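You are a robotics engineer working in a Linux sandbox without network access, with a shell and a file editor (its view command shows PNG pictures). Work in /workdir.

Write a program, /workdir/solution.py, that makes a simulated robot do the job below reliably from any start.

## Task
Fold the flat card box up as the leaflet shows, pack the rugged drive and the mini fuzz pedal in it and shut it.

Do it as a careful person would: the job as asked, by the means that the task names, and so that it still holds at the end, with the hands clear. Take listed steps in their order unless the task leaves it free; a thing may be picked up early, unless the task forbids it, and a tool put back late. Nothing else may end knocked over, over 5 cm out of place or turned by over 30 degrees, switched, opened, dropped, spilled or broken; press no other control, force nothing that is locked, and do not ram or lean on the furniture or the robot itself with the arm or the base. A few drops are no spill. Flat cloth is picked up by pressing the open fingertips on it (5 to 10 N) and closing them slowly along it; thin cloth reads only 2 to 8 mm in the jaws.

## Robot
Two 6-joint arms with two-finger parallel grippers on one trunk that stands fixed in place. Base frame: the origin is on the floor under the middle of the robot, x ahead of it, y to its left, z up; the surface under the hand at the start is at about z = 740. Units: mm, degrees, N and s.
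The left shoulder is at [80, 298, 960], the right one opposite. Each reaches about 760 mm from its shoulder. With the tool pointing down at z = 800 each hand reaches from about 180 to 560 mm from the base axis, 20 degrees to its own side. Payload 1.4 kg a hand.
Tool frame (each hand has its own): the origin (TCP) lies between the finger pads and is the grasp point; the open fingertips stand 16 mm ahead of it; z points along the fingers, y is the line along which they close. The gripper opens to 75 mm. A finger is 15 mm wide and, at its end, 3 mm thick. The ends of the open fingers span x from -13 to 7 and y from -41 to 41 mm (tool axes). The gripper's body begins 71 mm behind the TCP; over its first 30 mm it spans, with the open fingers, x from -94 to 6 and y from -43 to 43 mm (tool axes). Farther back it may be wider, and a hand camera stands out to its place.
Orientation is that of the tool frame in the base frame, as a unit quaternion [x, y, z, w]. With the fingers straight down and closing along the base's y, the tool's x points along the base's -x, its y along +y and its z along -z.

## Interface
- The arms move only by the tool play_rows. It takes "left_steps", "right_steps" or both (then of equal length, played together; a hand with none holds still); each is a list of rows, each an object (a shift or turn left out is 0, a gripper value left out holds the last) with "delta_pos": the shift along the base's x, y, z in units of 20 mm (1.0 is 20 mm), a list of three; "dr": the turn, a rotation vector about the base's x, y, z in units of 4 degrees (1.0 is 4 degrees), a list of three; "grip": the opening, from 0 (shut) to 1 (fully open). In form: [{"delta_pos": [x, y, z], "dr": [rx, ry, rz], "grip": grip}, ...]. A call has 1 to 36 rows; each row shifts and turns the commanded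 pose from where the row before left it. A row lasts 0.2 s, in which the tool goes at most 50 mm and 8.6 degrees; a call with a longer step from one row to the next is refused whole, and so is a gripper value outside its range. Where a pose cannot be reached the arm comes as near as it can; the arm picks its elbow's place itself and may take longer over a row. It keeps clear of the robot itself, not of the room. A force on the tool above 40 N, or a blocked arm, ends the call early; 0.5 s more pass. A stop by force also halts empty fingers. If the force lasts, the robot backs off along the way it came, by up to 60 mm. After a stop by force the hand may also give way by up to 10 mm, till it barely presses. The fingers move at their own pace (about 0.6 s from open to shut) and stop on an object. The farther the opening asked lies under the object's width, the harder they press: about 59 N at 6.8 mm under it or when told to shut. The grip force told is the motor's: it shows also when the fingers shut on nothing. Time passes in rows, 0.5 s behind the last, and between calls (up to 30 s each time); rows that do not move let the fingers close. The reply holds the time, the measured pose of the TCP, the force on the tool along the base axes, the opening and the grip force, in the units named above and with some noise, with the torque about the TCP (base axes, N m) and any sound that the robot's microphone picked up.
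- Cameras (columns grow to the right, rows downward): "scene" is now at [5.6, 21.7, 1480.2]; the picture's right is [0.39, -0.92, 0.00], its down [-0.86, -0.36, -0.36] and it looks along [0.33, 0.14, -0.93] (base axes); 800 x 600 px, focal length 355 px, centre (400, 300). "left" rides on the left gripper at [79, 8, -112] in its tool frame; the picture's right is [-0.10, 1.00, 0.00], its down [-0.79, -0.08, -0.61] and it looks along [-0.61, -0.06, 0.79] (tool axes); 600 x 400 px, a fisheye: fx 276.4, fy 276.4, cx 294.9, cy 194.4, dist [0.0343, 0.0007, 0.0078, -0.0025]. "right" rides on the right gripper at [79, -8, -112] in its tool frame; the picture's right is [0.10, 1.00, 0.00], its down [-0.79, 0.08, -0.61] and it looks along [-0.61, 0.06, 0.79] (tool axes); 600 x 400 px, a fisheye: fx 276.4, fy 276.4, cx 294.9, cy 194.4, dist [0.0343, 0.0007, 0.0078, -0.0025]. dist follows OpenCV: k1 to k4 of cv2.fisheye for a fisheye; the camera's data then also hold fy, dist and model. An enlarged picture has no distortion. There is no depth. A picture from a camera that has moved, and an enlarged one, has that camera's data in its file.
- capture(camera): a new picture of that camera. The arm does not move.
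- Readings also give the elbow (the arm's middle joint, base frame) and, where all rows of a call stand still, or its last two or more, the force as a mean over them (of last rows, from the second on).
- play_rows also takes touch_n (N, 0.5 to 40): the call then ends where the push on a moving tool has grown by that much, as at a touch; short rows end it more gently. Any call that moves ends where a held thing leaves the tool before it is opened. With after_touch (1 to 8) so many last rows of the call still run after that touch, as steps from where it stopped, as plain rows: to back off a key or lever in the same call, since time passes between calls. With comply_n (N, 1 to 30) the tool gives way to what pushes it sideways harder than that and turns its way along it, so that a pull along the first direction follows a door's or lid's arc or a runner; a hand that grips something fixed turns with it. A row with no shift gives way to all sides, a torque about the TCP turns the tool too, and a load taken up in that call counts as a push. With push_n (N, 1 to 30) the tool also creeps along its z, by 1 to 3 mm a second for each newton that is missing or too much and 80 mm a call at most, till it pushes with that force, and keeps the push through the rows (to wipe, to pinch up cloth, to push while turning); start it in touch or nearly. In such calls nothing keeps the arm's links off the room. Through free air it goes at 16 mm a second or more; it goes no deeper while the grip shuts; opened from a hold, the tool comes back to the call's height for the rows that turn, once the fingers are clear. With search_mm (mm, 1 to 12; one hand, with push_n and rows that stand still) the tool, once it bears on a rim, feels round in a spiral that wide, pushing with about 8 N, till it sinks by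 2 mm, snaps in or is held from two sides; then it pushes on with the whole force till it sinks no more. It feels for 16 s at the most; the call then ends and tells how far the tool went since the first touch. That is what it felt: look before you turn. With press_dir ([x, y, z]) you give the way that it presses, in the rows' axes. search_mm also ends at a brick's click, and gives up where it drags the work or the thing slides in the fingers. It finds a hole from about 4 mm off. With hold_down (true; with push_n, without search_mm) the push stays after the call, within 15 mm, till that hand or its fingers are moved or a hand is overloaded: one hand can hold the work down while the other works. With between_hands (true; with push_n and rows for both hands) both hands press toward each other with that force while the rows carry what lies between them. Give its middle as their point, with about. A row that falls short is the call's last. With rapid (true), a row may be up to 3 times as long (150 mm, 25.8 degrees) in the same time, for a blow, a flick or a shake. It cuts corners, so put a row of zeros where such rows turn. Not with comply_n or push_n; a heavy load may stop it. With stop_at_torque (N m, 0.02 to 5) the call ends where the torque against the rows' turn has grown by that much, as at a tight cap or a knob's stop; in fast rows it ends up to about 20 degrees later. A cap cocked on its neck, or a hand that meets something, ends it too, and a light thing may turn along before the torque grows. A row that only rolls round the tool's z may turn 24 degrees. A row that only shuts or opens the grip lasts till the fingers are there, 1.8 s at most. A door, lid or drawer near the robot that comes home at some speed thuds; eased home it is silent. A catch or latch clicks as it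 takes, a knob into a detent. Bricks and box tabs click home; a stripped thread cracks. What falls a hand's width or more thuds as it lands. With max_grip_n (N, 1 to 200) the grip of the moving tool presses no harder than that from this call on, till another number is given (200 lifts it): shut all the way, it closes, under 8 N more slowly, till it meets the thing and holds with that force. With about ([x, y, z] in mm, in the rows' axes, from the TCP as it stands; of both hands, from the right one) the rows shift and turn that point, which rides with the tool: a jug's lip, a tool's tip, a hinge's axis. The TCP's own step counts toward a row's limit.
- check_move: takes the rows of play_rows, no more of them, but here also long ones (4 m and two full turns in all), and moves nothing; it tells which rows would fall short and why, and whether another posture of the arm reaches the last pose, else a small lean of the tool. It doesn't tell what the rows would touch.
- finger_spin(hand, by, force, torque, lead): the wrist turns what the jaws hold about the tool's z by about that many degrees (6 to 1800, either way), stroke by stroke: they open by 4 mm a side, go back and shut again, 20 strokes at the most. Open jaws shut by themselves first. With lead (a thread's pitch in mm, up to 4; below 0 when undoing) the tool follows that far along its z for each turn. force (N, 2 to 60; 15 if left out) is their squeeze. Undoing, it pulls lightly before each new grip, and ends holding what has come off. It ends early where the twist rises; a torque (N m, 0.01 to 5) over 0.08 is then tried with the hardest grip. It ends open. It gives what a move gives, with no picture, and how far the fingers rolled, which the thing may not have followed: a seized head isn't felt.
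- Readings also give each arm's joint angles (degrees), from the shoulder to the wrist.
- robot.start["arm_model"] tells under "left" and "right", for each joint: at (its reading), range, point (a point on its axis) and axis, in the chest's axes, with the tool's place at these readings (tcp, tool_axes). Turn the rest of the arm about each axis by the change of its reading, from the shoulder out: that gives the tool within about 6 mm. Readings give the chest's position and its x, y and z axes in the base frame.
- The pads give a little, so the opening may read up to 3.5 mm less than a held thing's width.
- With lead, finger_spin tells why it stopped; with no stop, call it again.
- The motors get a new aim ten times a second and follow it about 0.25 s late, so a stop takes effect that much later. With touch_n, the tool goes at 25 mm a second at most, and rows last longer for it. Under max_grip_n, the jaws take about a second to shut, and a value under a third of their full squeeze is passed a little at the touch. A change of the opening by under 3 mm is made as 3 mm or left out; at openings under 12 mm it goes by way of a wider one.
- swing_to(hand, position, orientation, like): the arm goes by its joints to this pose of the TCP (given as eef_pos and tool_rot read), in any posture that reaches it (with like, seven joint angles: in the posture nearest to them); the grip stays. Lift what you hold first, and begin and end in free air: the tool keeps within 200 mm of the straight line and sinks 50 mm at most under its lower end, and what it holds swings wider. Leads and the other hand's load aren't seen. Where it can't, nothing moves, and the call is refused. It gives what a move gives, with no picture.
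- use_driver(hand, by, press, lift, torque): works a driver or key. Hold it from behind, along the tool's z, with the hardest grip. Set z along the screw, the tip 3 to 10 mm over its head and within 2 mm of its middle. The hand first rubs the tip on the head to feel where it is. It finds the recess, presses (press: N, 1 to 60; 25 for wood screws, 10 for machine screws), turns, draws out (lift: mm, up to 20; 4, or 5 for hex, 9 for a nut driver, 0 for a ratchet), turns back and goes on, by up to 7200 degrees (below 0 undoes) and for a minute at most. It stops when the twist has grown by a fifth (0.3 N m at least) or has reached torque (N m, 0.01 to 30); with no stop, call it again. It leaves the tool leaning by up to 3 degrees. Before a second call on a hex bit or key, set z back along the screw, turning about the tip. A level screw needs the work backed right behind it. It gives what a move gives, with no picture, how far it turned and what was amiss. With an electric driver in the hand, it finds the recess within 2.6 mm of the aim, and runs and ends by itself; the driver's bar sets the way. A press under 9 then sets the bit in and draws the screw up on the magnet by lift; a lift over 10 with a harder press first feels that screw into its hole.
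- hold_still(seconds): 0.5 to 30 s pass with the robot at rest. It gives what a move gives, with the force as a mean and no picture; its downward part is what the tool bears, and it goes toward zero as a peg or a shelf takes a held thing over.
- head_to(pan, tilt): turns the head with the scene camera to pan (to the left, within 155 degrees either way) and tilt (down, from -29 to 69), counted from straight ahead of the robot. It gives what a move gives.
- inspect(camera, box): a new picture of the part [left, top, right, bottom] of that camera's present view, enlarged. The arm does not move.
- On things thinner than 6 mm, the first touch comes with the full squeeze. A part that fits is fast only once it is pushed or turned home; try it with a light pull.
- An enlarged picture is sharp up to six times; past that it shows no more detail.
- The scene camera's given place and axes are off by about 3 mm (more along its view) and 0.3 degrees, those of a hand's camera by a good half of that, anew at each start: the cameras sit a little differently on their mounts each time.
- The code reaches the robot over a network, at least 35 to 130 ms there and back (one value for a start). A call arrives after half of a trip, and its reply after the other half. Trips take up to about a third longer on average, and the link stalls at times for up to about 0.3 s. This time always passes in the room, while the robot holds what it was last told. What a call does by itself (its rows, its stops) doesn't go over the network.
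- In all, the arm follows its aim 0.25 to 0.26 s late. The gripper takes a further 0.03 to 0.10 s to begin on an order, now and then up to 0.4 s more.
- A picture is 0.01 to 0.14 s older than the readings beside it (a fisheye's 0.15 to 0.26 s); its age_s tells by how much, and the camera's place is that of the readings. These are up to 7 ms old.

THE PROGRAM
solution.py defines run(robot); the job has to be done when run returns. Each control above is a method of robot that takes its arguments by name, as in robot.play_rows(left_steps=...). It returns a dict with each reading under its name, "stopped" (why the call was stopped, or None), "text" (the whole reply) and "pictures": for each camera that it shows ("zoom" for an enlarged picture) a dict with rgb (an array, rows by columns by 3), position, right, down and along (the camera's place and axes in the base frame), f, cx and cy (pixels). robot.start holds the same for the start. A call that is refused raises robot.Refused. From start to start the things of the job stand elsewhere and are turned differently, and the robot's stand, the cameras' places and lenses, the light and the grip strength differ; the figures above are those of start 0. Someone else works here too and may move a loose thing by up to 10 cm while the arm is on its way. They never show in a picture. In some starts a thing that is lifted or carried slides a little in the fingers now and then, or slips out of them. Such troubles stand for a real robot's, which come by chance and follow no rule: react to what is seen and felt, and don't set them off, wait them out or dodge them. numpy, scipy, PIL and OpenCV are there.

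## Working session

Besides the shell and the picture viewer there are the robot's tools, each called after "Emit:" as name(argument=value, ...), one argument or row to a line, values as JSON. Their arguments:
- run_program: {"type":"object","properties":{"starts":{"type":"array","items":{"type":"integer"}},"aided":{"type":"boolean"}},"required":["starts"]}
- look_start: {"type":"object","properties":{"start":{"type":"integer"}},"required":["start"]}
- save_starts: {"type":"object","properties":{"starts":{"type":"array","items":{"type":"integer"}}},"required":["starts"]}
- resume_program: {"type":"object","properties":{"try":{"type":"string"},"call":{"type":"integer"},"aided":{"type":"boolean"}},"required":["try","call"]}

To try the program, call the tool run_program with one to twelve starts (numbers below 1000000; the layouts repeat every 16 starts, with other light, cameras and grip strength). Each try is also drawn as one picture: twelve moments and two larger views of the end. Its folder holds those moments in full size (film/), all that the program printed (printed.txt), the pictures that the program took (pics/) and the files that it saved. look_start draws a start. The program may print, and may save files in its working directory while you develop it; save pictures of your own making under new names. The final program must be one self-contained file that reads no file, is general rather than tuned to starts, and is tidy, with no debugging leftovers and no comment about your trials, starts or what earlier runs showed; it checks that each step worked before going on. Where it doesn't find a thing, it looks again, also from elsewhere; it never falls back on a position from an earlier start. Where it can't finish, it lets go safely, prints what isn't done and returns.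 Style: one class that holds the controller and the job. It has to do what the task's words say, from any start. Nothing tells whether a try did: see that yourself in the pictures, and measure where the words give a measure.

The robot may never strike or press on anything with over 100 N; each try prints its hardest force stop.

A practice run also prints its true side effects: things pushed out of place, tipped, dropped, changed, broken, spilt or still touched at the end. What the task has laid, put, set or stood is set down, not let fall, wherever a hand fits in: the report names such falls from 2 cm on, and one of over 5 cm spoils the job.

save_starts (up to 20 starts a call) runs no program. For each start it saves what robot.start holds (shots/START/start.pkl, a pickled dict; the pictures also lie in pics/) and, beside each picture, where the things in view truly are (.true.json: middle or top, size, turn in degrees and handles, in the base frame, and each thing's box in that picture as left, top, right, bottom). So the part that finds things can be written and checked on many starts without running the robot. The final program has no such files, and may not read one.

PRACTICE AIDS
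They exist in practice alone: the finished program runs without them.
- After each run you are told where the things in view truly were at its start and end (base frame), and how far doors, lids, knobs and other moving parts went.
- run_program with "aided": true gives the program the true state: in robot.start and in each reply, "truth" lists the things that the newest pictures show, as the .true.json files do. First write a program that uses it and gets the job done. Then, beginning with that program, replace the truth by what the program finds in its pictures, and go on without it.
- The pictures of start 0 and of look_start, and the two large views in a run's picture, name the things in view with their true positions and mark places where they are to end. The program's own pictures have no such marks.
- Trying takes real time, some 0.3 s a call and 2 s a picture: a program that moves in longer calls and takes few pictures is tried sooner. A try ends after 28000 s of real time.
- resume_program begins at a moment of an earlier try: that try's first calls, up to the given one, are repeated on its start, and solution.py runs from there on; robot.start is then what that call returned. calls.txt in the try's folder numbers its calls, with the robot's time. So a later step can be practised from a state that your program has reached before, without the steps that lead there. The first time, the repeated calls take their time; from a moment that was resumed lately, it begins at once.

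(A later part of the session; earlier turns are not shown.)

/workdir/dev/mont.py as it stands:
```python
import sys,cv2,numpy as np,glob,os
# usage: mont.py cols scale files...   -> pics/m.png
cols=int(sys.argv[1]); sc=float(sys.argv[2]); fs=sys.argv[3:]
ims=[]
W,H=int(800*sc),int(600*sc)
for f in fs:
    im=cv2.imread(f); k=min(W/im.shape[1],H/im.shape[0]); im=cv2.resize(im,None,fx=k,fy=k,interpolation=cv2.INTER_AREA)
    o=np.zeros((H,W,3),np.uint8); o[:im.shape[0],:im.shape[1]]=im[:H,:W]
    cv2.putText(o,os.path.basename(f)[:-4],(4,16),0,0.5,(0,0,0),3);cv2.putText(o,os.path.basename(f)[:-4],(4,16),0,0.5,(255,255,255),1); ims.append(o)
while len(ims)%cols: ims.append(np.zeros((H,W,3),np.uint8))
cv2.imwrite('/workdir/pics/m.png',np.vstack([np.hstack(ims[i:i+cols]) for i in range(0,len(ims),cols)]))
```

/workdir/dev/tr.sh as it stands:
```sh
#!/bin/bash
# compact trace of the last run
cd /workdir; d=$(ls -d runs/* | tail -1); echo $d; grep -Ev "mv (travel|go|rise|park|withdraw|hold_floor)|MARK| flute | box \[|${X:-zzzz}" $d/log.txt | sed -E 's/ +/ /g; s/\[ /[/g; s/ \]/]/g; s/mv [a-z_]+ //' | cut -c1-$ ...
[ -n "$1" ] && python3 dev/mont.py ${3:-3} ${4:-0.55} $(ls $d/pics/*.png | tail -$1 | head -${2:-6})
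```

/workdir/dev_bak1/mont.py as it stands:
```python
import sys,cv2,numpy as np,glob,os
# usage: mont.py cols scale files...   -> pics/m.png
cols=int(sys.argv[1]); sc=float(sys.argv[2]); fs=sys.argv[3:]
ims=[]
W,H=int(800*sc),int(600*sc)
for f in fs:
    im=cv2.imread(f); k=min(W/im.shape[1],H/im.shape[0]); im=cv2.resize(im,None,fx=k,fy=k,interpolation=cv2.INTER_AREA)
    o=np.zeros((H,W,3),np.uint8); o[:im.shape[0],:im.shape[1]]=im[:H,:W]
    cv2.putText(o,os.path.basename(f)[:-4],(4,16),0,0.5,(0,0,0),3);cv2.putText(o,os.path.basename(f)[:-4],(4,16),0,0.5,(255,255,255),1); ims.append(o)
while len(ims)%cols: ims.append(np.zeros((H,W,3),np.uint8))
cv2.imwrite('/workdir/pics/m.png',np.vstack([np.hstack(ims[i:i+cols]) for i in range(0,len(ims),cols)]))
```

Emit:
resume_program(
  try="106_start3",
  call=301,
  aided=true,
)

```text
start 3: the program ran to its end; ended at 672 s after 39 calls; force stops 1, the hardest at 40 N; side effects: post box is still touched; post box roll is still touched; post box inner is still touched; picture: runs/107_start3/film.png
truly, at the start (base frame, mm): flat card box middle [489.0, 223.0, 741.0], turned -85.0 degrees; rugged drive middle [552.0, -7.0, 749.0], turned 88.0 degrees; flat card box inside top [490.0, 223.0, 743.0], turned -85.0 degrees; mini fuzz pedal middle [410.0, 9.0, 756.0], turned -86.0 degrees; flat card box inner wall middle [352.0, 212.0, 741.0], turned to 0.0 degrees (shut 90.0, open 0.0); flat card box wall top middle [376.0, 214.0, 741.0], turned to -0.0 degrees (shut 90.0, open 0.0); flat card box front wall middle [401.0, 216.0, 741.0], turned to -0.0 degrees (shut 90.0, open 0.0); flat card box left front ear middle [390.0, 328.0, 741.0], turned to -0.0 degrees (shut 90.0, open 0.0); caddy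 middle [464.0, -450.0, 766.0], turned -90.0 degrees; cleaner bottle cap middle [341.0, -270.0, 748.0], turned 90.0 degrees; flat card box right front ear middle [408.0, 103.0, 741.0], turned to -0.0 degrees (shut 90.0, open 0.0); cracked roller middle [425.0, -650.0, 747.0], turned -90.0 degrees; flat card box left side middle [480.0, 336.0, 741.0], turned to 0.0 degrees (shut 90.0, open 0.0); flat card box right side middle [498.0, 110.0, 741.0], turned to 0.0 degrees (shut 90.0, open 0.0); cover nut middle [510.0, -742.0, 844.0], turned -90.0 degrees; head cleaner bottle middle [595.0, -285.0, 780.0], turned -90.0 degrees
truly, at the end (base frame, mm): flat card box middle [394.0, 97.0, 741.0], turned -89.0 degrees; rugged drive middle [460.0, 405.0, 749.0], turned 105.0 degrees; flat card box inside top [396.0, 97.0, 743.0], turned -89.0 degrees; mini fuzz pedal middle [329.0, -185.0, 756.0], turned -67.0 degrees; flat card box left front ear middle [328.0, 169.0, 771.0], turned to 84.3 degrees (shut 90.0, open 0.0); flat card box right side middle [395.0, 2.0, 763.0], turned to 83.0 degrees (shut 90.0, open 0.0); flat card box right back ear middle [457.0, 27.0, 766.0], turned to 92.8 degrees (shut 90.0, open 0.0); flat card box front wall middle [318.0, 96.0, 761.0], turned to 64.3 degrees (shut 90.0, open 0.0); flat card box left side middle [393.0, 195.0, 762.0], turned to 70.6 degrees (shut 90.0, open 0.0); flat card box wall top middle [308.0, 96.0, 784.0], turned to 14.4 degrees (shut 90.0, open 0.0); flat card box right front ear middle [329.0, 29.0, 766.0], turned to 84.7 degrees (shut 90.0, open 0.0); flat card box inner wall middle [307.0, 96.0, 808.0], turned to 10.0 degrees (shut 90.0, open 0.0); flat card box back wall middle [483.0, 97.0, 742.0],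 turned to 0.1 degrees (shut 90.0, open 0.0); flat card box left back ear middle [455.0, 173.0, 770.0], turned to 94.6 degrees (shut 90.0, open 0.0); flat card box lid middle [566.0, 98.0, 742.0], turned to -0.1 degrees (shut 90.0, open 0.0); flat card box right lid wing middle [569.0, -5.0, 742.0], turned to 0.0 degrees (shut 90.0, open 0.0)
truly, parts that move: flat card box inner wall turns from 90 (shut) to 0 (open) degrees: 0 at the start, 0 to 26.7 on the way, 10 at the end; flat card box wall top turns from 90 (shut) to 0 (open) degrees: -0 at the start, -7 to 98.4 on the way, 14.4 at the end; flat card box front wall turns from 90 (shut) to 0 (open) degrees: -0 at the start, -0 to 92.7 on the way, 64.3 at the end; flat card box left front ear turns from 90 (shut) to 0 (open) degrees: -0 at the start, -48.4 to 145.9 on the way, 84.3 at the end; flat card box right front ear turns from 90 (shut) to 0 (open) degrees: -0 at the start, -42.9 to 140.9 on the way, 84.7 at the end; flat card box left side turns from 90 (shut) to 0 (open) degrees: 0 at the start, 0 to 151.9 on the way, 70.6 at the end; flat card box right side turns from 90 (shut) to 0 (open) degrees: 0 at the start, -0.1 to 150.4 on the way, 83 at the end; flat card box left back ear turns from 90 (shut) to 0 (open) degrees: 0 at the start, -48.4 to 162.8 on the way, 94.6 at the end
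```

```bash
cd /workdir && dev/tr.sh 17 6
```

```text
runs/107_start3

306 l [-107.8 52.2 75.6] err [-3.3 2.2 0.9] F [-0.2 -0.7 4.5] w 0.0 | F=51 I=12 lb=95 lf=86 ls=88 rb=93 rf=85 rs=87 T=56 box=[395, 97, 741],0,t0
308 l [-70.7 50.4 74.8] err [4.2 0.4 1.3] F [-8. 0.5 1.3] w 4.1 | F=57 rf=86 T=57
310 l [-58.2 50.5 59.2] err [5.3 0.5 -0.9] F [-6.8 0.4 4.6] w 37.7 | F=69 I=15 lf=87 ls=87 rf=87 rs=86 T=74
312 l [-55.2 50.7 53.5] err [5.9 0.7 -0.6] F [-8.6 2.1 5.] w 45.9 | F=71 I=16 lf=88 T=79
314 l [-67.3 51.9 41.3] err [-8.5 1.9 -6.6] F [-8.4 0.4 5.1] w 52.0 | F=51 I=12 lf=85 rf=84 T=57
316 l [-69.2 55.6 31.1] err [-14.8 5.6 -10.9] F [-7.2 1.1 2.4] w 52.0 | F=45 lf=84 rf=82 T=56
318 l [-76. 63.6 11.8] err [-27.4 13.6 -19.9] F [-6.5 -0.2 1.7] w 37.7 | F=50 rf=83 rs=85
320 l [-77.3 67.8 5.6] err [-26.8 17.8 -20.5] F [-6.4 0.4 1.6] w 35.0 | 
322 l [-75.8 67.1 5.3] err [-22.4 17.1 -15.1] F [-7.3 0.7 2.9] w 28.2 | F=57 lf=85 ls=86 rf=84
324 l [-72.7 66. 5.6] err [-15.9 16. -10.9] F [-7.4 2.8 3.2] w 22.1 | F=68 I=8 lf=86 ls=84 rf=86 rs=84 T=45 box=[394, 97, 741],0,t0
326 STOPPED stopped in row 5 (left hand): the held thing left the tool; the commanded pose is now the measured one
327 l [-72.9 62.9 8.2] err [-12.1 12.9 -5.5] F [0.5 2.3 5.5] w 16.3 | F=72 I=7 lf=83 ls=72 T=34
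329 l [-66.7 63.5 12.4] err [-3.5 13.5 -0.3] F [3.2 1.6 9.2] w 6.5 | F=88 I=6 lf=89 ls=67 rf=89 rs=83 T=5 box=[394, 97, 741],1,t0
331 l [-65. 62.7 12.8] err [-3. 12.7 -1.2] F [-8.1 2.6 8.] w 7.8 | F=91 I=14 lf=92 ls=68 rf=98 T=2
333 l [-65.8 62.8 12.5] err [-5.3 12.8 -1.5] F [-9.3 1.1 8.8] w 11.9 | F=92 lf=95 rf=110 T=8
334 CLEAR [(10, 7, 7), (42, 7, 3)]
335 l [-66.2 62.6 12.5] err [-6.7 12.6 -1.5] F [-10.6 3.1 9.8] w 14.3 | F=93 lf=97 ls=69 rf=116 T=11
337 l [-66.1 63.2 12.8] err [-2.6 13.2 -1.2] F [6.2 2.1 4.3] w 5.4 | F=90 I=4 lf=90 ls=67 rf=90 T=-7
339 l [-67.8 59.1 12.6] err F [4. 0. -2.1] w 40.1 | F=64 I=10 lf=84 ls=71 rf=85 T=14
```

View /workdir/pics/m.png

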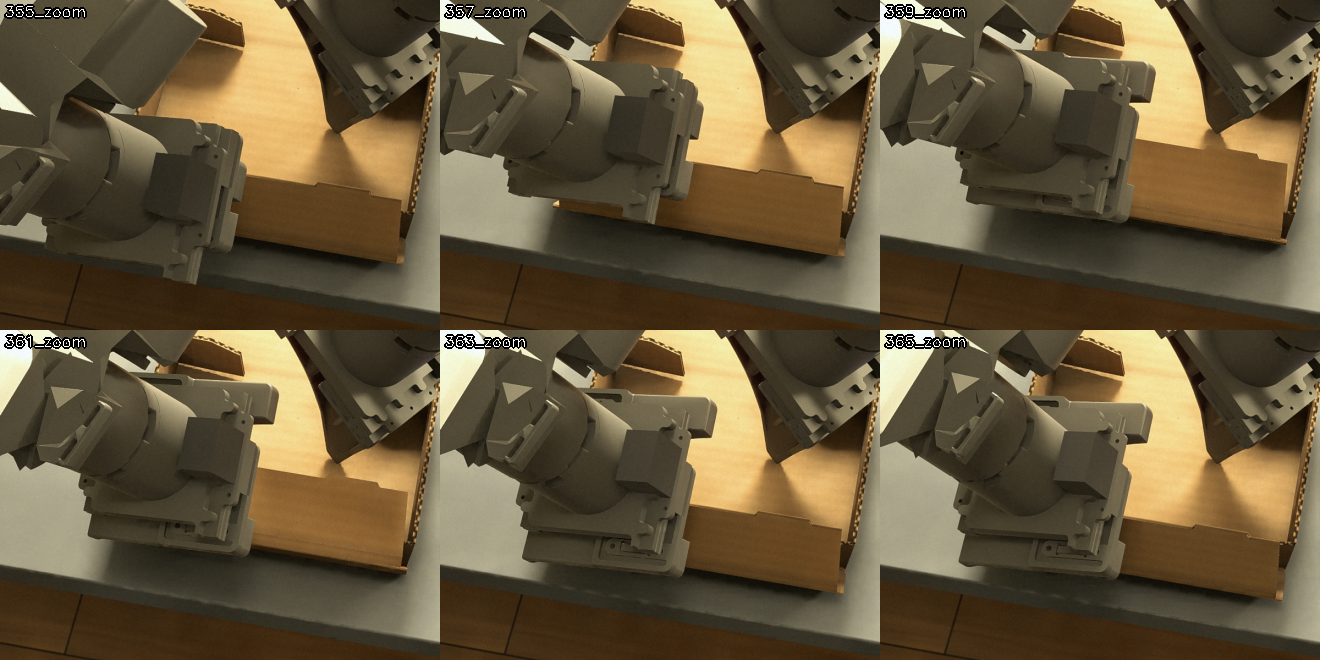

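```bash
cd /workdir && wc -l dev/[a-z]_*.py && cat dev/d_job.py
```

```text
  166 dev/a_math.py
  122 dev/b_card.py
  296 dev/c_ctrl.py
  272 dev/c_see.py
  148 dev/c_take.py
  383 dev/d_job.py
  166 dev/e_run.py
  110 dev/z_dev.py
 1663 total

    # ---- the tray

    def drag_blank(self):
        """Press on the flat blank with both hands and slide it to the bench."""
        def track(point):
            return [placed(pose, point) for pose in self.blank_way()]
        tracks = {hand: track([35, SIGN[hand] * 108, CARD]) for hand in HANDS}
        axes = {hand: self.leaning(hand, tracks[hand], 5) for hand in HANDS}
        self.travel(**{hand: dict(at=tracks[hand][0] + 50 * UP, axes=axes[hand], gap=0) for hand in HANDS})
        self.move(50, 25, True, **{hand: dict(at=tracks[hand][0] + 6 * UP, axes=axes[hand]) for hand in HANDS})
        self.move(30, **{hand: dict(at=tracks[hand][0], axes=axes[hand], push=-8 * UP) for hand in HANDS})
        goals = {hand: track(self.in_box(self.tip(hand)[0]))[-1] for hand in HANDS}
        self.move(30, **{hand: [dict(at=at, push=3.5 * (at - last) / (np.linalg.norm(at - last) + 1) - 8 * UP)
                                for last, at in zip(points, points[1:])] for hand, points in tracks.items()})
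        for _ in range(8):
            lacks = {hand: (goals[hand] - self.tip(hand)[0]) * [1, 1, 0] for hand in HANDS}
            if max(map(np.linalg.norm, lacks.values())) < 3:
                break
            self.move(**{hand: dict(push=self.push[hand] + lack / max(np.linalg.norm(lack) / 1.5, 6), seconds=0.4)
                         for hand, lack in lacks.items()})
        self.move(30, **{hand: [dict(push=-4 * UP), dict(at=tracks[hand][-1] + 40 * UP, push=0 * UP)] for hand in HANDS})

    def hold_floor(self, hand, x, y, tilt=35, spin=0, toward=90):
        """Press the box to the table."""
        axes = lean(tilt, -toward * SIGN[hand], -spin * SIGN[hand])
        self.travel(**{hand: self.spot((x, y, 85), axes)})
        self.move(80, 25, True, **{hand: self.spot((x, y, 12), axes)})
        self.move(15, **{hand: [self.spot((x, y, 4), axes, push=-force * UP) for force in (2, 20)]})

    def pry(self, hand, edge, inward, spin, roll, grip=12, span=65):
        """Bend a flat panel a little off the table: one finger presses beyond its crease, the other pad lifts its edge.

        inward is the heading from the point on the edge toward the crease, spin the tool's heading."""
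        across = rz(inward)
        finger = 1 if (lean(0, 0, spin)[:, 1] @ across[:, 0]) > 0 else -1

        def spot(z, tilt, gap, press=0):
            return self.spot([*edge, z] + span * across[:, 0], turn(-tilt * across[:, 1]) @ lean(slant, spin, spin), gap,
                             finger, -press * UP)
        for slant in range(0, 41, 4):
            point = spot(CARD, -roll, span)
            if self.reaches(hand, point['at'], point['axes'], 7):
                break
        tilt, level = 4, 2.1
        self.travel(**{hand: spot(75, tilt, span + 9)})
        self.move(60, 25, True, **{hand: spot(25, tilt, span + 9)})
        self.go(hand, **spot(12, tilt, span + 9), speed=30, within=2)
        self.move(12, **{hand: spot(CARD, tilt, span + 9, 2)})
        for _ in range(6):
            self.move(20, 5, **{hand: [spot(CARD, tilt, span + 9, 19), dict(seconds=0.4)]})
            lack = level - np.degrees(self.tip(hand)[1][:, 2] @ rz(self.box[2]) @ across[:, 0]) / cosd(slant)
            if abs(lack) < 0.5:
                break
            tilt += np.clip(1.5 * lack, -2, 2)
        self.move(**{hand: [dict(spot(CARD, tilt, span, 19), gap=span - 9), dict(seconds=0.8)]})
        self.move(20, 10, options=dict(max_grip_n=grip), **{hand: [
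            dict(spot(CARD, tilt - 4, span, 19), gap=span - 13), dict(spot(CARD, tilt - 7, span, 19), gap=span - 34),
            dict(spot(CARD, -roll, span - 8, 19), gap=span - 34), dict(seconds=2)]})
        held = self.width(hand) > span - 29
        self.move(40, options=dict(max_grip_n=200), **{hand: [spot(CARD, -roll, 75, 12), spot(25, -roll, 75), spot(75, 0, 75)]})
        return held

    def fold_side(self, hand):
        s = SIGN[hand]

        def spot(y, z, gap=30, push=(0, 0)):
            return self.spot((-15, s * y, z), lean(38, -90 * s) @ ry(-18), gap, s, (0, s * push[0], push[1]))

        def arc(angle):
            along, normal = np.array([cosd(angle), sind(angle)]), np.array([-sind(angle), cosd(angle)])
            slope = max(angle, 52)
            at = [91.4, 1.5] + 43.6 * along - 1.5 * normal - 11 * np.array([cosd(slope), sind(slope)])
            return spot(*at, 30, np.interp(angle, [15, 50, 135, 150], [4, 5, 6.5, 12]) * normal - along)
        self.hold_floor(OTHER[hand], -15, -20 * s)
        self.travel(**{hand: spot(146, 75)})
        self.move(60, 30, True, **{hand: [spot(146, 20), spot(142, 8)]})
        self.move(10, **{hand: [spot(142, 1, push=(0, -1)), dict(seconds=0.4)]})
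        level = self.fingertip(hand, s)[2]
        self.move(12, **{hand: [spot(142, level + 2), spot(128, level + 3, push=(-2, 0.5))]})
        self.follow(hand, [arc(angle) for angle in (20, 35, 50, 65, 80, 95, 108, 121, 133)])
        self.move(20, **{hand: [arc(142), arc(150)]})
        self.call('hold_still', seconds=5)
        self.move(30, **{hand: [arc(135), dict(arc(115), push=0.5 * arc(115)['push']), dict(arc(90), push=0 * UP), spot(115, 50), spot(115, 85)]})

    def nudge_side(self, hand):
        """Push a side that has sagged upright again."""
        s = SIGN[hand]

        def spot(y, z, force=0):
            return self.spot((0, s * y, z), lean(15, -90 * s), push=(0, -s * force, 0))
        self.hold_floor(OTHER[hand], -8, -22 * s, 33, 15)
        self.travel(**{hand: spot(125, 80)})
        self.move(60, 25, True, **{hand: spot(125, 30)})
        self.move(20, **{hand: [spot(96, 30, 3), dict(seconds=2), spot(115, 30)]})

    def fold_ear(self, hand, end):
        """Sweep an ear (end -1 at the front, 1 at the back) round till it nearly lies against its side."""
        s = SIGN[hand]
        side = rx(-3 * s)

        def arc(angle, back=0, up=0, force=0.0):
            tilt = np.interp(angle, [70, 130], [18, -8])
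            axes = side @ (lean(tilt, -45 * s, 52 * s) if end < 0 else rx(-s * tilt) @ lean(8, 0))
            along = side @ [end * cosd(angle), -s * sind(angle), 0]
            normal = side @ [-end * sind(angle), -s * cosd(angle), 0]
            height = np.interp(angle, [60, 110], [14, 22])
            at = ([end * 63.1, s * 91.4, 1.5 + up] + height * side[:, 2] + 38 * along
                  - (1.5 + back + finger_reach(axes, normal, 42 - height)) * normal)
            return self.spot(at, axes, push=force * normal)
        start = min(self.folds[hand + (' back ear' if end > 0 else ' front ear')] - 4, -18)
        self.travel(**{hand: arc(start, 10, 65)})
        self.move(60, 25, True, **{hand: arc(start, 10)})
        self.move(25, **{hand: [arc(angle, force=0.8) for angle in np.linspace(start + 3, 160 + 5 * end, 13)]})
        self.call('hold_still', seconds=4)
        self.move(40, **{hand: [arc(150), arc(150, 0, 30), arc(150, 0, 65)]})

    def inner_wall(self, angles, run=44.3):
        """A point on the inner wall's outer face, run mm from its crease, and the direction into it."""
        ways = np.array([[-cosd(angle), 0, sind(angle)] for angle in np.cumsum(angles)])
        normal = np.cross([0, 1, 0], ways[2])
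        return [-66.6, 50, 1.5] + [43.2, 6.6, run] @ ways - 1.5 * normal, normal

    def raise_front(self, start=None):
        """Lift the front panels by their edge and crease the wall's top.

        With a start angle there is room for the finger beside the edge; else it slides up to it on the table."""
        def lift(front, depth, force=1.0, off=0):
            edge = self.inner_wall((front, min(front / 2, 6) * force, min(front / 2, 5) * force))[0]
            inward = [-66.6, 50, 1.5] - edge
            inward /= np.linalg.norm(inward)
            way = np.cross(inward, [0, 1, 0])
            tilt = np.interp(front, [0, 50, 90], [8 if start is None else 20, 20, 14])
            at = edge - depth * ry(-tilt)[:, 2] - [off, 0, 0]
            push = np.interp(front, [0, 10, 30], [-1.5, 3.3, 2.8]) * way + np.interp(front, [12, 55], [5.5, 0]) * inward
            return self.spot(at, ry(-tilt) @ rx(-np.interp(front, [25, 60], [0, 20])) @ lean(0, 0, -90),
                             np.interp(front, [30, 70], [70, 42]), -1, force * push, way=way)

        def crease(top, ahead, down):
            at = self.inner_wall((90, top, 6), 15)[0]
            return self.spot(at, ry(-12) @ rx(-20) @ lean(0, 0, -90), 42, -1, (ahead, 0, -down))
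        self.hold_floor('right', 15, -30, 30, 55)
        if start is None:
            self.travel(left=lift(0, -75, 0, -2))
            self.move(50, 25, True, left=[lift(0, -35, 0, 6), lift(0, -6, 0, 6)])
            self.move(15, left=[dict(lift(0, 0, 0, 5), push=-2 * UP), dict(lift(0, 1), seconds=1)])
        else:
            self.travel(left=lift(start, -55, 0, -20))
            self.move(40, 25, True, left=[lift(start, -15, 0, 2), lift(start, 13, 0, 6)])
            self.move(15, left=dict(lift(start + 3, 15), seconds=1))
        for front, depth in ((12, 16), (20, 17), (32, 18), (46, 21), (60, 25), (75, 29), (88, 30)):
            if front > (start or 0) + 3:
                self.follow('left', [lift(front, depth)], most=2)
        for step in ((12, 6, 2), (25, 7, 5), (40, 6.5, 8), (55, 5, 11), (70, 3, 14), (82, 1.5, 16), (90, 1, 17)):
            self.move(15, left=[crease(*step), dict(seconds=0.6)])
        self.move(30, left=[dict(seconds=3), crease(70, 2, 6), crease(50, 0, 0)])
        at = self.tip('left')[0]
        self.move(50, left=[dict(at=at + rz(self.box[2]) @ [-35, 0, up]) for up in (5, 50)])

    def lock_front(self):
        """Roll the inner wall over with the far finger, squeeze the double wall and rock it till the tabs click."""
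        def roll(angles, tilt, ahead=0.0, down=0.0, off=0, up=0):
            at, normal = self.inner_wall(angles, 32)
            at += [-np.interp(sum(angles), [90, 130, 200], [6, 3, 0]), 0, up] - off * normal
            gap = min(52, at[0] + 68) if sum(angles) > 190 else np.interp(angles[0], [60, 85], [0, 52])
            return self.spot(at, ry(-tilt) @ rx(-22) @ lean(0, 0, -90), gap, 1, (ahead, 0, -down))

        def rock(tilt):
            return self.spot((-63.5 + tilt / 4, 50, 14), ry(tilt) @ rx(-22) @ lean(0, 0, -90), push=-5 * UP)
        self.clicks = 0
        self.hold_floor('right', 15, -30, 30, 55)
        self.travel(left=roll((50, 48, 2), 15, off=10, up=40))
        self.move(50, 25, True, left=roll((50, 48, 2), 15, off=10))
        for step in (((62, 55, 3), 15, 1.5, 1), ((78, 66, 6), 15, 2, 3.5), ((82, 71, 7), 14, 2, 4.7), ((86, 75, 9), 13, 2, 5.8), ((90, 80, 10), 12, 2, 7),
                     ((90, 86, 25), 10, 0.5, 10), ((90, 86, 40), 5, 0, 11), ((90, 86, 55), 3, 0, 10),
                     ((90, 86, 70), 0, 0, 7), ((90, 86, 85), 0, 0, 6)):
            self.move(15, left=[roll(*step), dict(seconds=0.6)])
        self.move(10, left=[dict(roll((90, 90, 90), 0, 0, 8), gap=5), dict(seconds=1)])
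        for tilt in (6, 12, 16):
            if self.clicks < 2:
                self.move(10, 8, options=dict(max_grip_n=15), left=[rock(tilt), dict(seconds=0.8)])
        self.move(10, 8, options=dict(max_grip_n=200), left=[rock(0), dict(seconds=0.4)])
        self.move(30, left=[dict(push=0 * UP), dict(gap=40)])

    def wall_grip(self, angle=0, up=0, gap=0, force=0):
        """The left hand's waypoint on the front wall of the tray, which is tipped back by angle."""
        crease = np.array([66.6, 0, 1.5])
        return self.spot(crease + ry(angle) @ ([-63.3, 30, 14 + up] - crease), ry(angle) @ lean(28, -90, -90), gap,
                         push=-force * UP)

    def take_tray(self):
        """Slide the tray onto the bench by its front wall, and keep hold of it."""
        self.travel(left=self.wall_grip(0, 65, 30))
        self.go('left', **self.wall_grip(0, 40, 30), within=3)
        self.go('left', **self.wall_grip(0, 0, 30), within=2)
        self.move(left=[self.wall_grip(), dict(seconds=0.6)])
        self.check_grip('left', 6, 12, 'the front wall')
        self.box = self.bench.copy()
        self.go('left', **self.wall_grip(0, 1), speed=30, spin=15, within=2)

    def release_tray(self):
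        self.move(25, 15, left=[self.wall_grip(force=1), self.wall_grip(gap=30), dict(seconds=0.4)])

    def bend_back(self):
        """Tip the tray back, so that the table bends the back wall."""
        self.take_tray()
        arc = [self.wall_grip(angle, force=3.5) for angle in (8, 18, 28, 33, 38)]
        arc = [point for point in arc if self.reaches('left', point['at'], point['axes'], 0)]
        self.move(25, 15, left=arc + [dict(seconds=2)] + [self.wall_grip(angle, force=2) for angle in (28, 18, 8)])
        self.release_tray()

    # ---- the lid

    def wing_grip(self, hand, back, lid, wing=0, gap=0, out=0, push=(0, 0, 0)):
        """The waypoint at which a hand has the upper corner of its wing between the jaws."""
        s = SIGN[hand]
        at, axes = folded(hand + ' wing', {'back': back, 'lid': lid, hand + ' wing': wing}, (194, s * 109, 1.5))
        axes = axes @ ry(90) @ lean(36, -90 * s, -90 * s)
        return self.spot(at - out * axes[:, 2], axes, gap, push=push)

    def raise_lid(self):
        def lift(back, force=2.2, out=0, up=0):
            at, lid = folded('lid', dict(back=back, lid=min(back / 3, 8)), (185, 122.6, 0))
            axes = lean(np.interp(back, [4, 22, 35], [45, 62, 68]), -70 - back / 6, -np.interp(back, [0, 90], [12, 96]))
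            return self.spot(at + np.interp(back, [22, 45], [17, 32]) * axes[:, 2] + [0, out, up], axes, 40, 1,
                             force * lid[:, 2] - [0, 0.5 * force * cosd(back), 0], way=lid[:, 2])
        self.hold_floor('right', -12, -30, 35, 45, 45)
        start = max(4, self.folds['back'] + self.folds['lid'] - 10)
        press = -1.0 * (start < 6)
        self.travel(left=lift(start, 0, 24, 75))
        self.move(60, 25, True, left=lift(start, 0, 24 + start / 2, 6))
        self.move(25, left=[lift(start, 1.5 * press, 22), lift(start, press, -6)])
        for back in (12, 22, 35, 50, 65, 80, 90):
            if back > start:
                self.follow('left', [lift(back)], 6, 1.5, 35)
        self.move(20, left=[self.wing_grip('left', 90, 6, 0, 12, push=(-1.5, 0, 0)), dict(seconds=0.4), dict(gap=0), dict(seconds=0.6)])
        self.check_grip('left', 1, 4.5, 'the left wing')
        self.move(left=dict(push=np.array([-1.5, 0, -3])))
        self.rise('right')
        self.travel(right=[self.spot((-10, -130, 180), lean(35, 90, 70), 50), self.wing_grip('right', 90, 4, 0, 50, 70)])
        self.go('right', **self.wing_grip('right', 90, 4, 0, 50), within=2)
        self.move(right=[self.wing_grip('right', 90, 4), dict(seconds=0.6)])
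        self.check_grip('right', 1, 4.5, 'the right wing')

    def check_grip(self, hand, least, most, what):
        if not least < self.width(hand) < most:
            raise RuntimeError(f'no grip on {what}')

    def flap_grip(self, back, lid, flap, gap=0, out=0):
        """The right hand's waypoint on the flap; where the lid leans far back, the hand leans a little ahead of it."""
        at, axes = folded('flap', dict(back=back, lid=lid, flap=flap), (248, -35, 1.5))
        axes = axes @ ry(90 - max(0, 160 - 1.7 * (back + lid) - flap)) @ lean(38, 90, 90)
        return self.spot(at - out * axes[:, 2], axes, gap)

    def take_flap(self, *angles):
        self.travel(right=self.flap_grip(*angles, 60, 55))
        self.go('right', **self.flap_grip(*angles, 60), within=2)
        self.move(right=[self.flap_grip(*angles), dict(seconds=0.6)])
        self.check_grip('right', 1, 4.5, 'the flap')

    def fold_flap(self):
        def both(*steps):
            self.move(40, 20, left=[dict(self.wing_clamp('left', 170, 0, 0, 0, *step[:2]), push=-2 * UP) for step in steps],
                      right=[self.flap_grip(*step) for step in steps])
        self.take_flap(90, 6, 0)
        both((88, 3, 25), (85, 0, 50), (82, 0, 75), (80, 0, 95))
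        self.call('hold_still', seconds=2)
        both((84, 0, 75), (88, 0, 55))
        self.move(50, right=[self.flap_grip(88, 0, 55, 24), self.flap_grip(88, 0, 55, 24, 40)])

    def crease_flap(self):
        """With the lid leaning back, turn the flap so far that it springs back to a little under square."""
        start = np.array([self.folds[name] for name in ('back', 'lid', 'flap')])
        self.take_tray()
        self.move(left=self.wall_grip(force=5))
        self.take_flap(*start)
        self.move(40, 20, right=[self.flap_grip(*angles) for angles in np.linspace(start, (42, 0, 135), 8)[1:]])
        self.call('hold_still', seconds=4)
        self.check_grip('right', 1, 4.5, 'the flap')
        self.move(40, 25, right=[self.flap_grip(46, 3, *step) for step in ((115,), (95,), (76,), (76, 30), (76, 30, 45))])
        self.folds['flap'] = 74
        self.release_tray()

    def wing_clamp(self, hand, wing, gap, force=0.0, out=0, back=90, lid=4):
        """The waypoint at which the near fingertip bears on the wing, the far finger being behind the lid."""
        s = SIGN[hand]
        at, _ = folded(hand + ' wing', {'back': back, 'lid': lid, hand + ' wing': wing}, (182, s * 111, 0))
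        axes = ry(90 - back - lid) @ lean(55, -88 * s, -88 * s)
        return self.spot(at + [0, s * (out + 3), 0], axes, gap, -s, (0, -s * force, 0))

    def fold_wing(self, hand):
        s, other = SIGN[hand], OTHER[hand]

        def brace(force):
            return dict(push=rz(self.box[2]) @ [-1.5, s * force, -3])
        self.move(40, 20, **{hand: [self.wing_grip(hand, 90, 4, w) for w in range(15, 136, 15)] + [dict(seconds=3)], other: brace(0)})
        self.move(50, 25, **{hand: [self.wing_grip(hand, 90, 4, *step) for step in ((115,), (95,), (70,), (70, 24), (70, 24, 45))]})
        self.move(80, 35, True, **{hand: [self.wing_grip(hand, 90, 4, 20, 40, 60), self.wing_clamp(hand, 68, 42, out=35)]})
        self.go(hand, **self.wing_clamp(hand, 68, 42, out=12), speed=30, within=2)
        for step in ((70, 42, 0.5), (90, 40, 3), (110, 32, 4), (130, 24, 4), (150, 16, 3), (170, 0, 1)):
            self.move(15, **{hand: [self.wing_clamp(hand, *step), dict(seconds=0.4)], other: brace(step[2])})

    def release_wing(self, hand, back=90, lid=4):
        self.move(30, **{hand: [self.wing_clamp(hand, *step, back, lid)
                                for step in ((170, 0, 0, 0), (150, 30, 0, 0), (110, 50, 0, 0), (90, 50, 0, 30))]})

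    def fold_lid_parts(self):
        self.raise_lid()
        self.fold_wing('right')
        self.fold_wing('left')
        self.release_wing('right')
        self.travel(right=self.spot((50, -130, 230), lean(30, 90, 85), 42))
        self.fold_flap()
        self.park('right')
        self.release_wing('left', 88, 0)
        self.park('left')

    def hook_lid(self, back, lid):
        """Hook the lid's top with the far finger and draw it upright."""
        def hook(back, lid, depth, force=0.0, behind=0, up=0):
            slant = max(0, 105 - back - lid)
            at, axes = folded('lid', dict(back=back, lid=lid), (232.6 - depth * cosd(slant), -12, -depth * sind(slant)))
            return self.spot(at + [behind, 0, up], lean(33, -62, -85), 75, 1, force * np.minimum(axes[:, 2], [1, 0, 0]))
        self.travel(left=hook(back, lid, 21, 0, 25, 75))
        self.move(60, 25, True, left=hook(back, lid, 21, 0, 25))
        self.move(40, left=[hook(back + 10, lid, 21, 0.4), hook(back / 2 + 50, lid / 2 + 5, 22, 0.9), hook(90, 24, 24, 1.7)])

    def hold_rim(self):
        """Pin the box with the right fingers on the top of its front wall, beside the flap's way."""
        def spot(z, push=(0, 0, 0)):
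            return self.spot((-63.5, -73, z), ry(-5) @ lean(40, 90, 150), push=push)
        self.travel(right=spot(95))
        self.go('right', **spot(54), speed=40, within=2)
        self.move(15, right=[spot(48), dict(spot(47, (1, 1.5, -12)), seconds=1)])

    def tuck_flap(self):
        """Hold the lid down with the far finger, turn the flap in with the near one, and swing it behind the front wall."""
        hinge = np.array([70, -20, 44.5])

        def pinch(lid, pitch, gap, press, shove=0.0, run=78):
            """The far fingertip on the lid, run mm from its hinge, and the hand pitched against it."""
            swing = ry(90 - lid)
            return self.spot(hinge + swing @ [-run, 0, 5.5], swing @ ry(-pitch) @ lean(38, -90, -90), gap, 1,
                             (shove, 0, -press))

        def felt():
            """The lid's angle and the far fingertip's run."""
            x, _, z = self.fingertip('left', 1) - hinge
            self.note('felt', atand(-x, z) + atand(5.5, np.hypot(x, z)), np.hypot(x, z))
            return atand(-x, z) + atand(5.5, np.hypot(x, z)), np.hypot(x, z)
        self.move(22, 15, left=[pinch(35, 60, 75, 1.1, -1.5, 98), pinch(51, 42, 75, 1.5, -1.2, 90),
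                                pinch(66, 26, 75, 1.6, -0.4, 80), dict(seconds=1)])
        press = 1.8 + np.clip(0.4 * (66 - felt()[0]), -1.3, 1.5)
        self.move(15, left=pinch(66, 26, 66, press, 0.8))
        for shove in (2.2, 3.2, 4.2, 5):
            self.move(8, left=[pinch(67, 31, 48, press, shove), dict(seconds=0.6)])
            if felt()[1] < 80:
                break
        self.move(15, 12, left=[pinch(lid, pitch, 48, press + 0.6, shove) for lid, pitch in ((74, 30), (81, 25))]
                  + [dict(seconds=0.4)])
        if felt()[0] < 75:
            raise RuntimeError('the flap does not go in')
        self.move(40, right=[dict(push=0 * UP), dict(at=self.on_box(-85, -90, 58))])
        self.move(20, left=[pinch(82, 4, 50, press + 1, 0.5), pinch(85, -14, 52, 4)])
        for press in (8, 12):
            self.move(20, left=[pinch(93, -18, 52, press, -1, 84), dict(seconds=0.6)])
            if felt()[0] > 91:
                break
        self.call('hold_still', seconds=12)

    def press_lid(self):
        """Press a lid home whose flap is already behind the front wall."""
        axes = lean(35, -90)
        self.travel(left=self.spot((-30, 0, 110), axes))
        self.move(25, left=[self.spot((-30, 0, 55), axes, push=-3 * UP), self.spot((-30, 0, 45), axes, push=-10 * UP)])
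        self.call('hold_still', seconds=20)
        self.rise('left')

    def shut_lid(self):
        self.hold_rim()
        self.hook_lid(self.folds['back'], self.folds['lid'])
        self.tuck_flap()
        self.rise('left')
```

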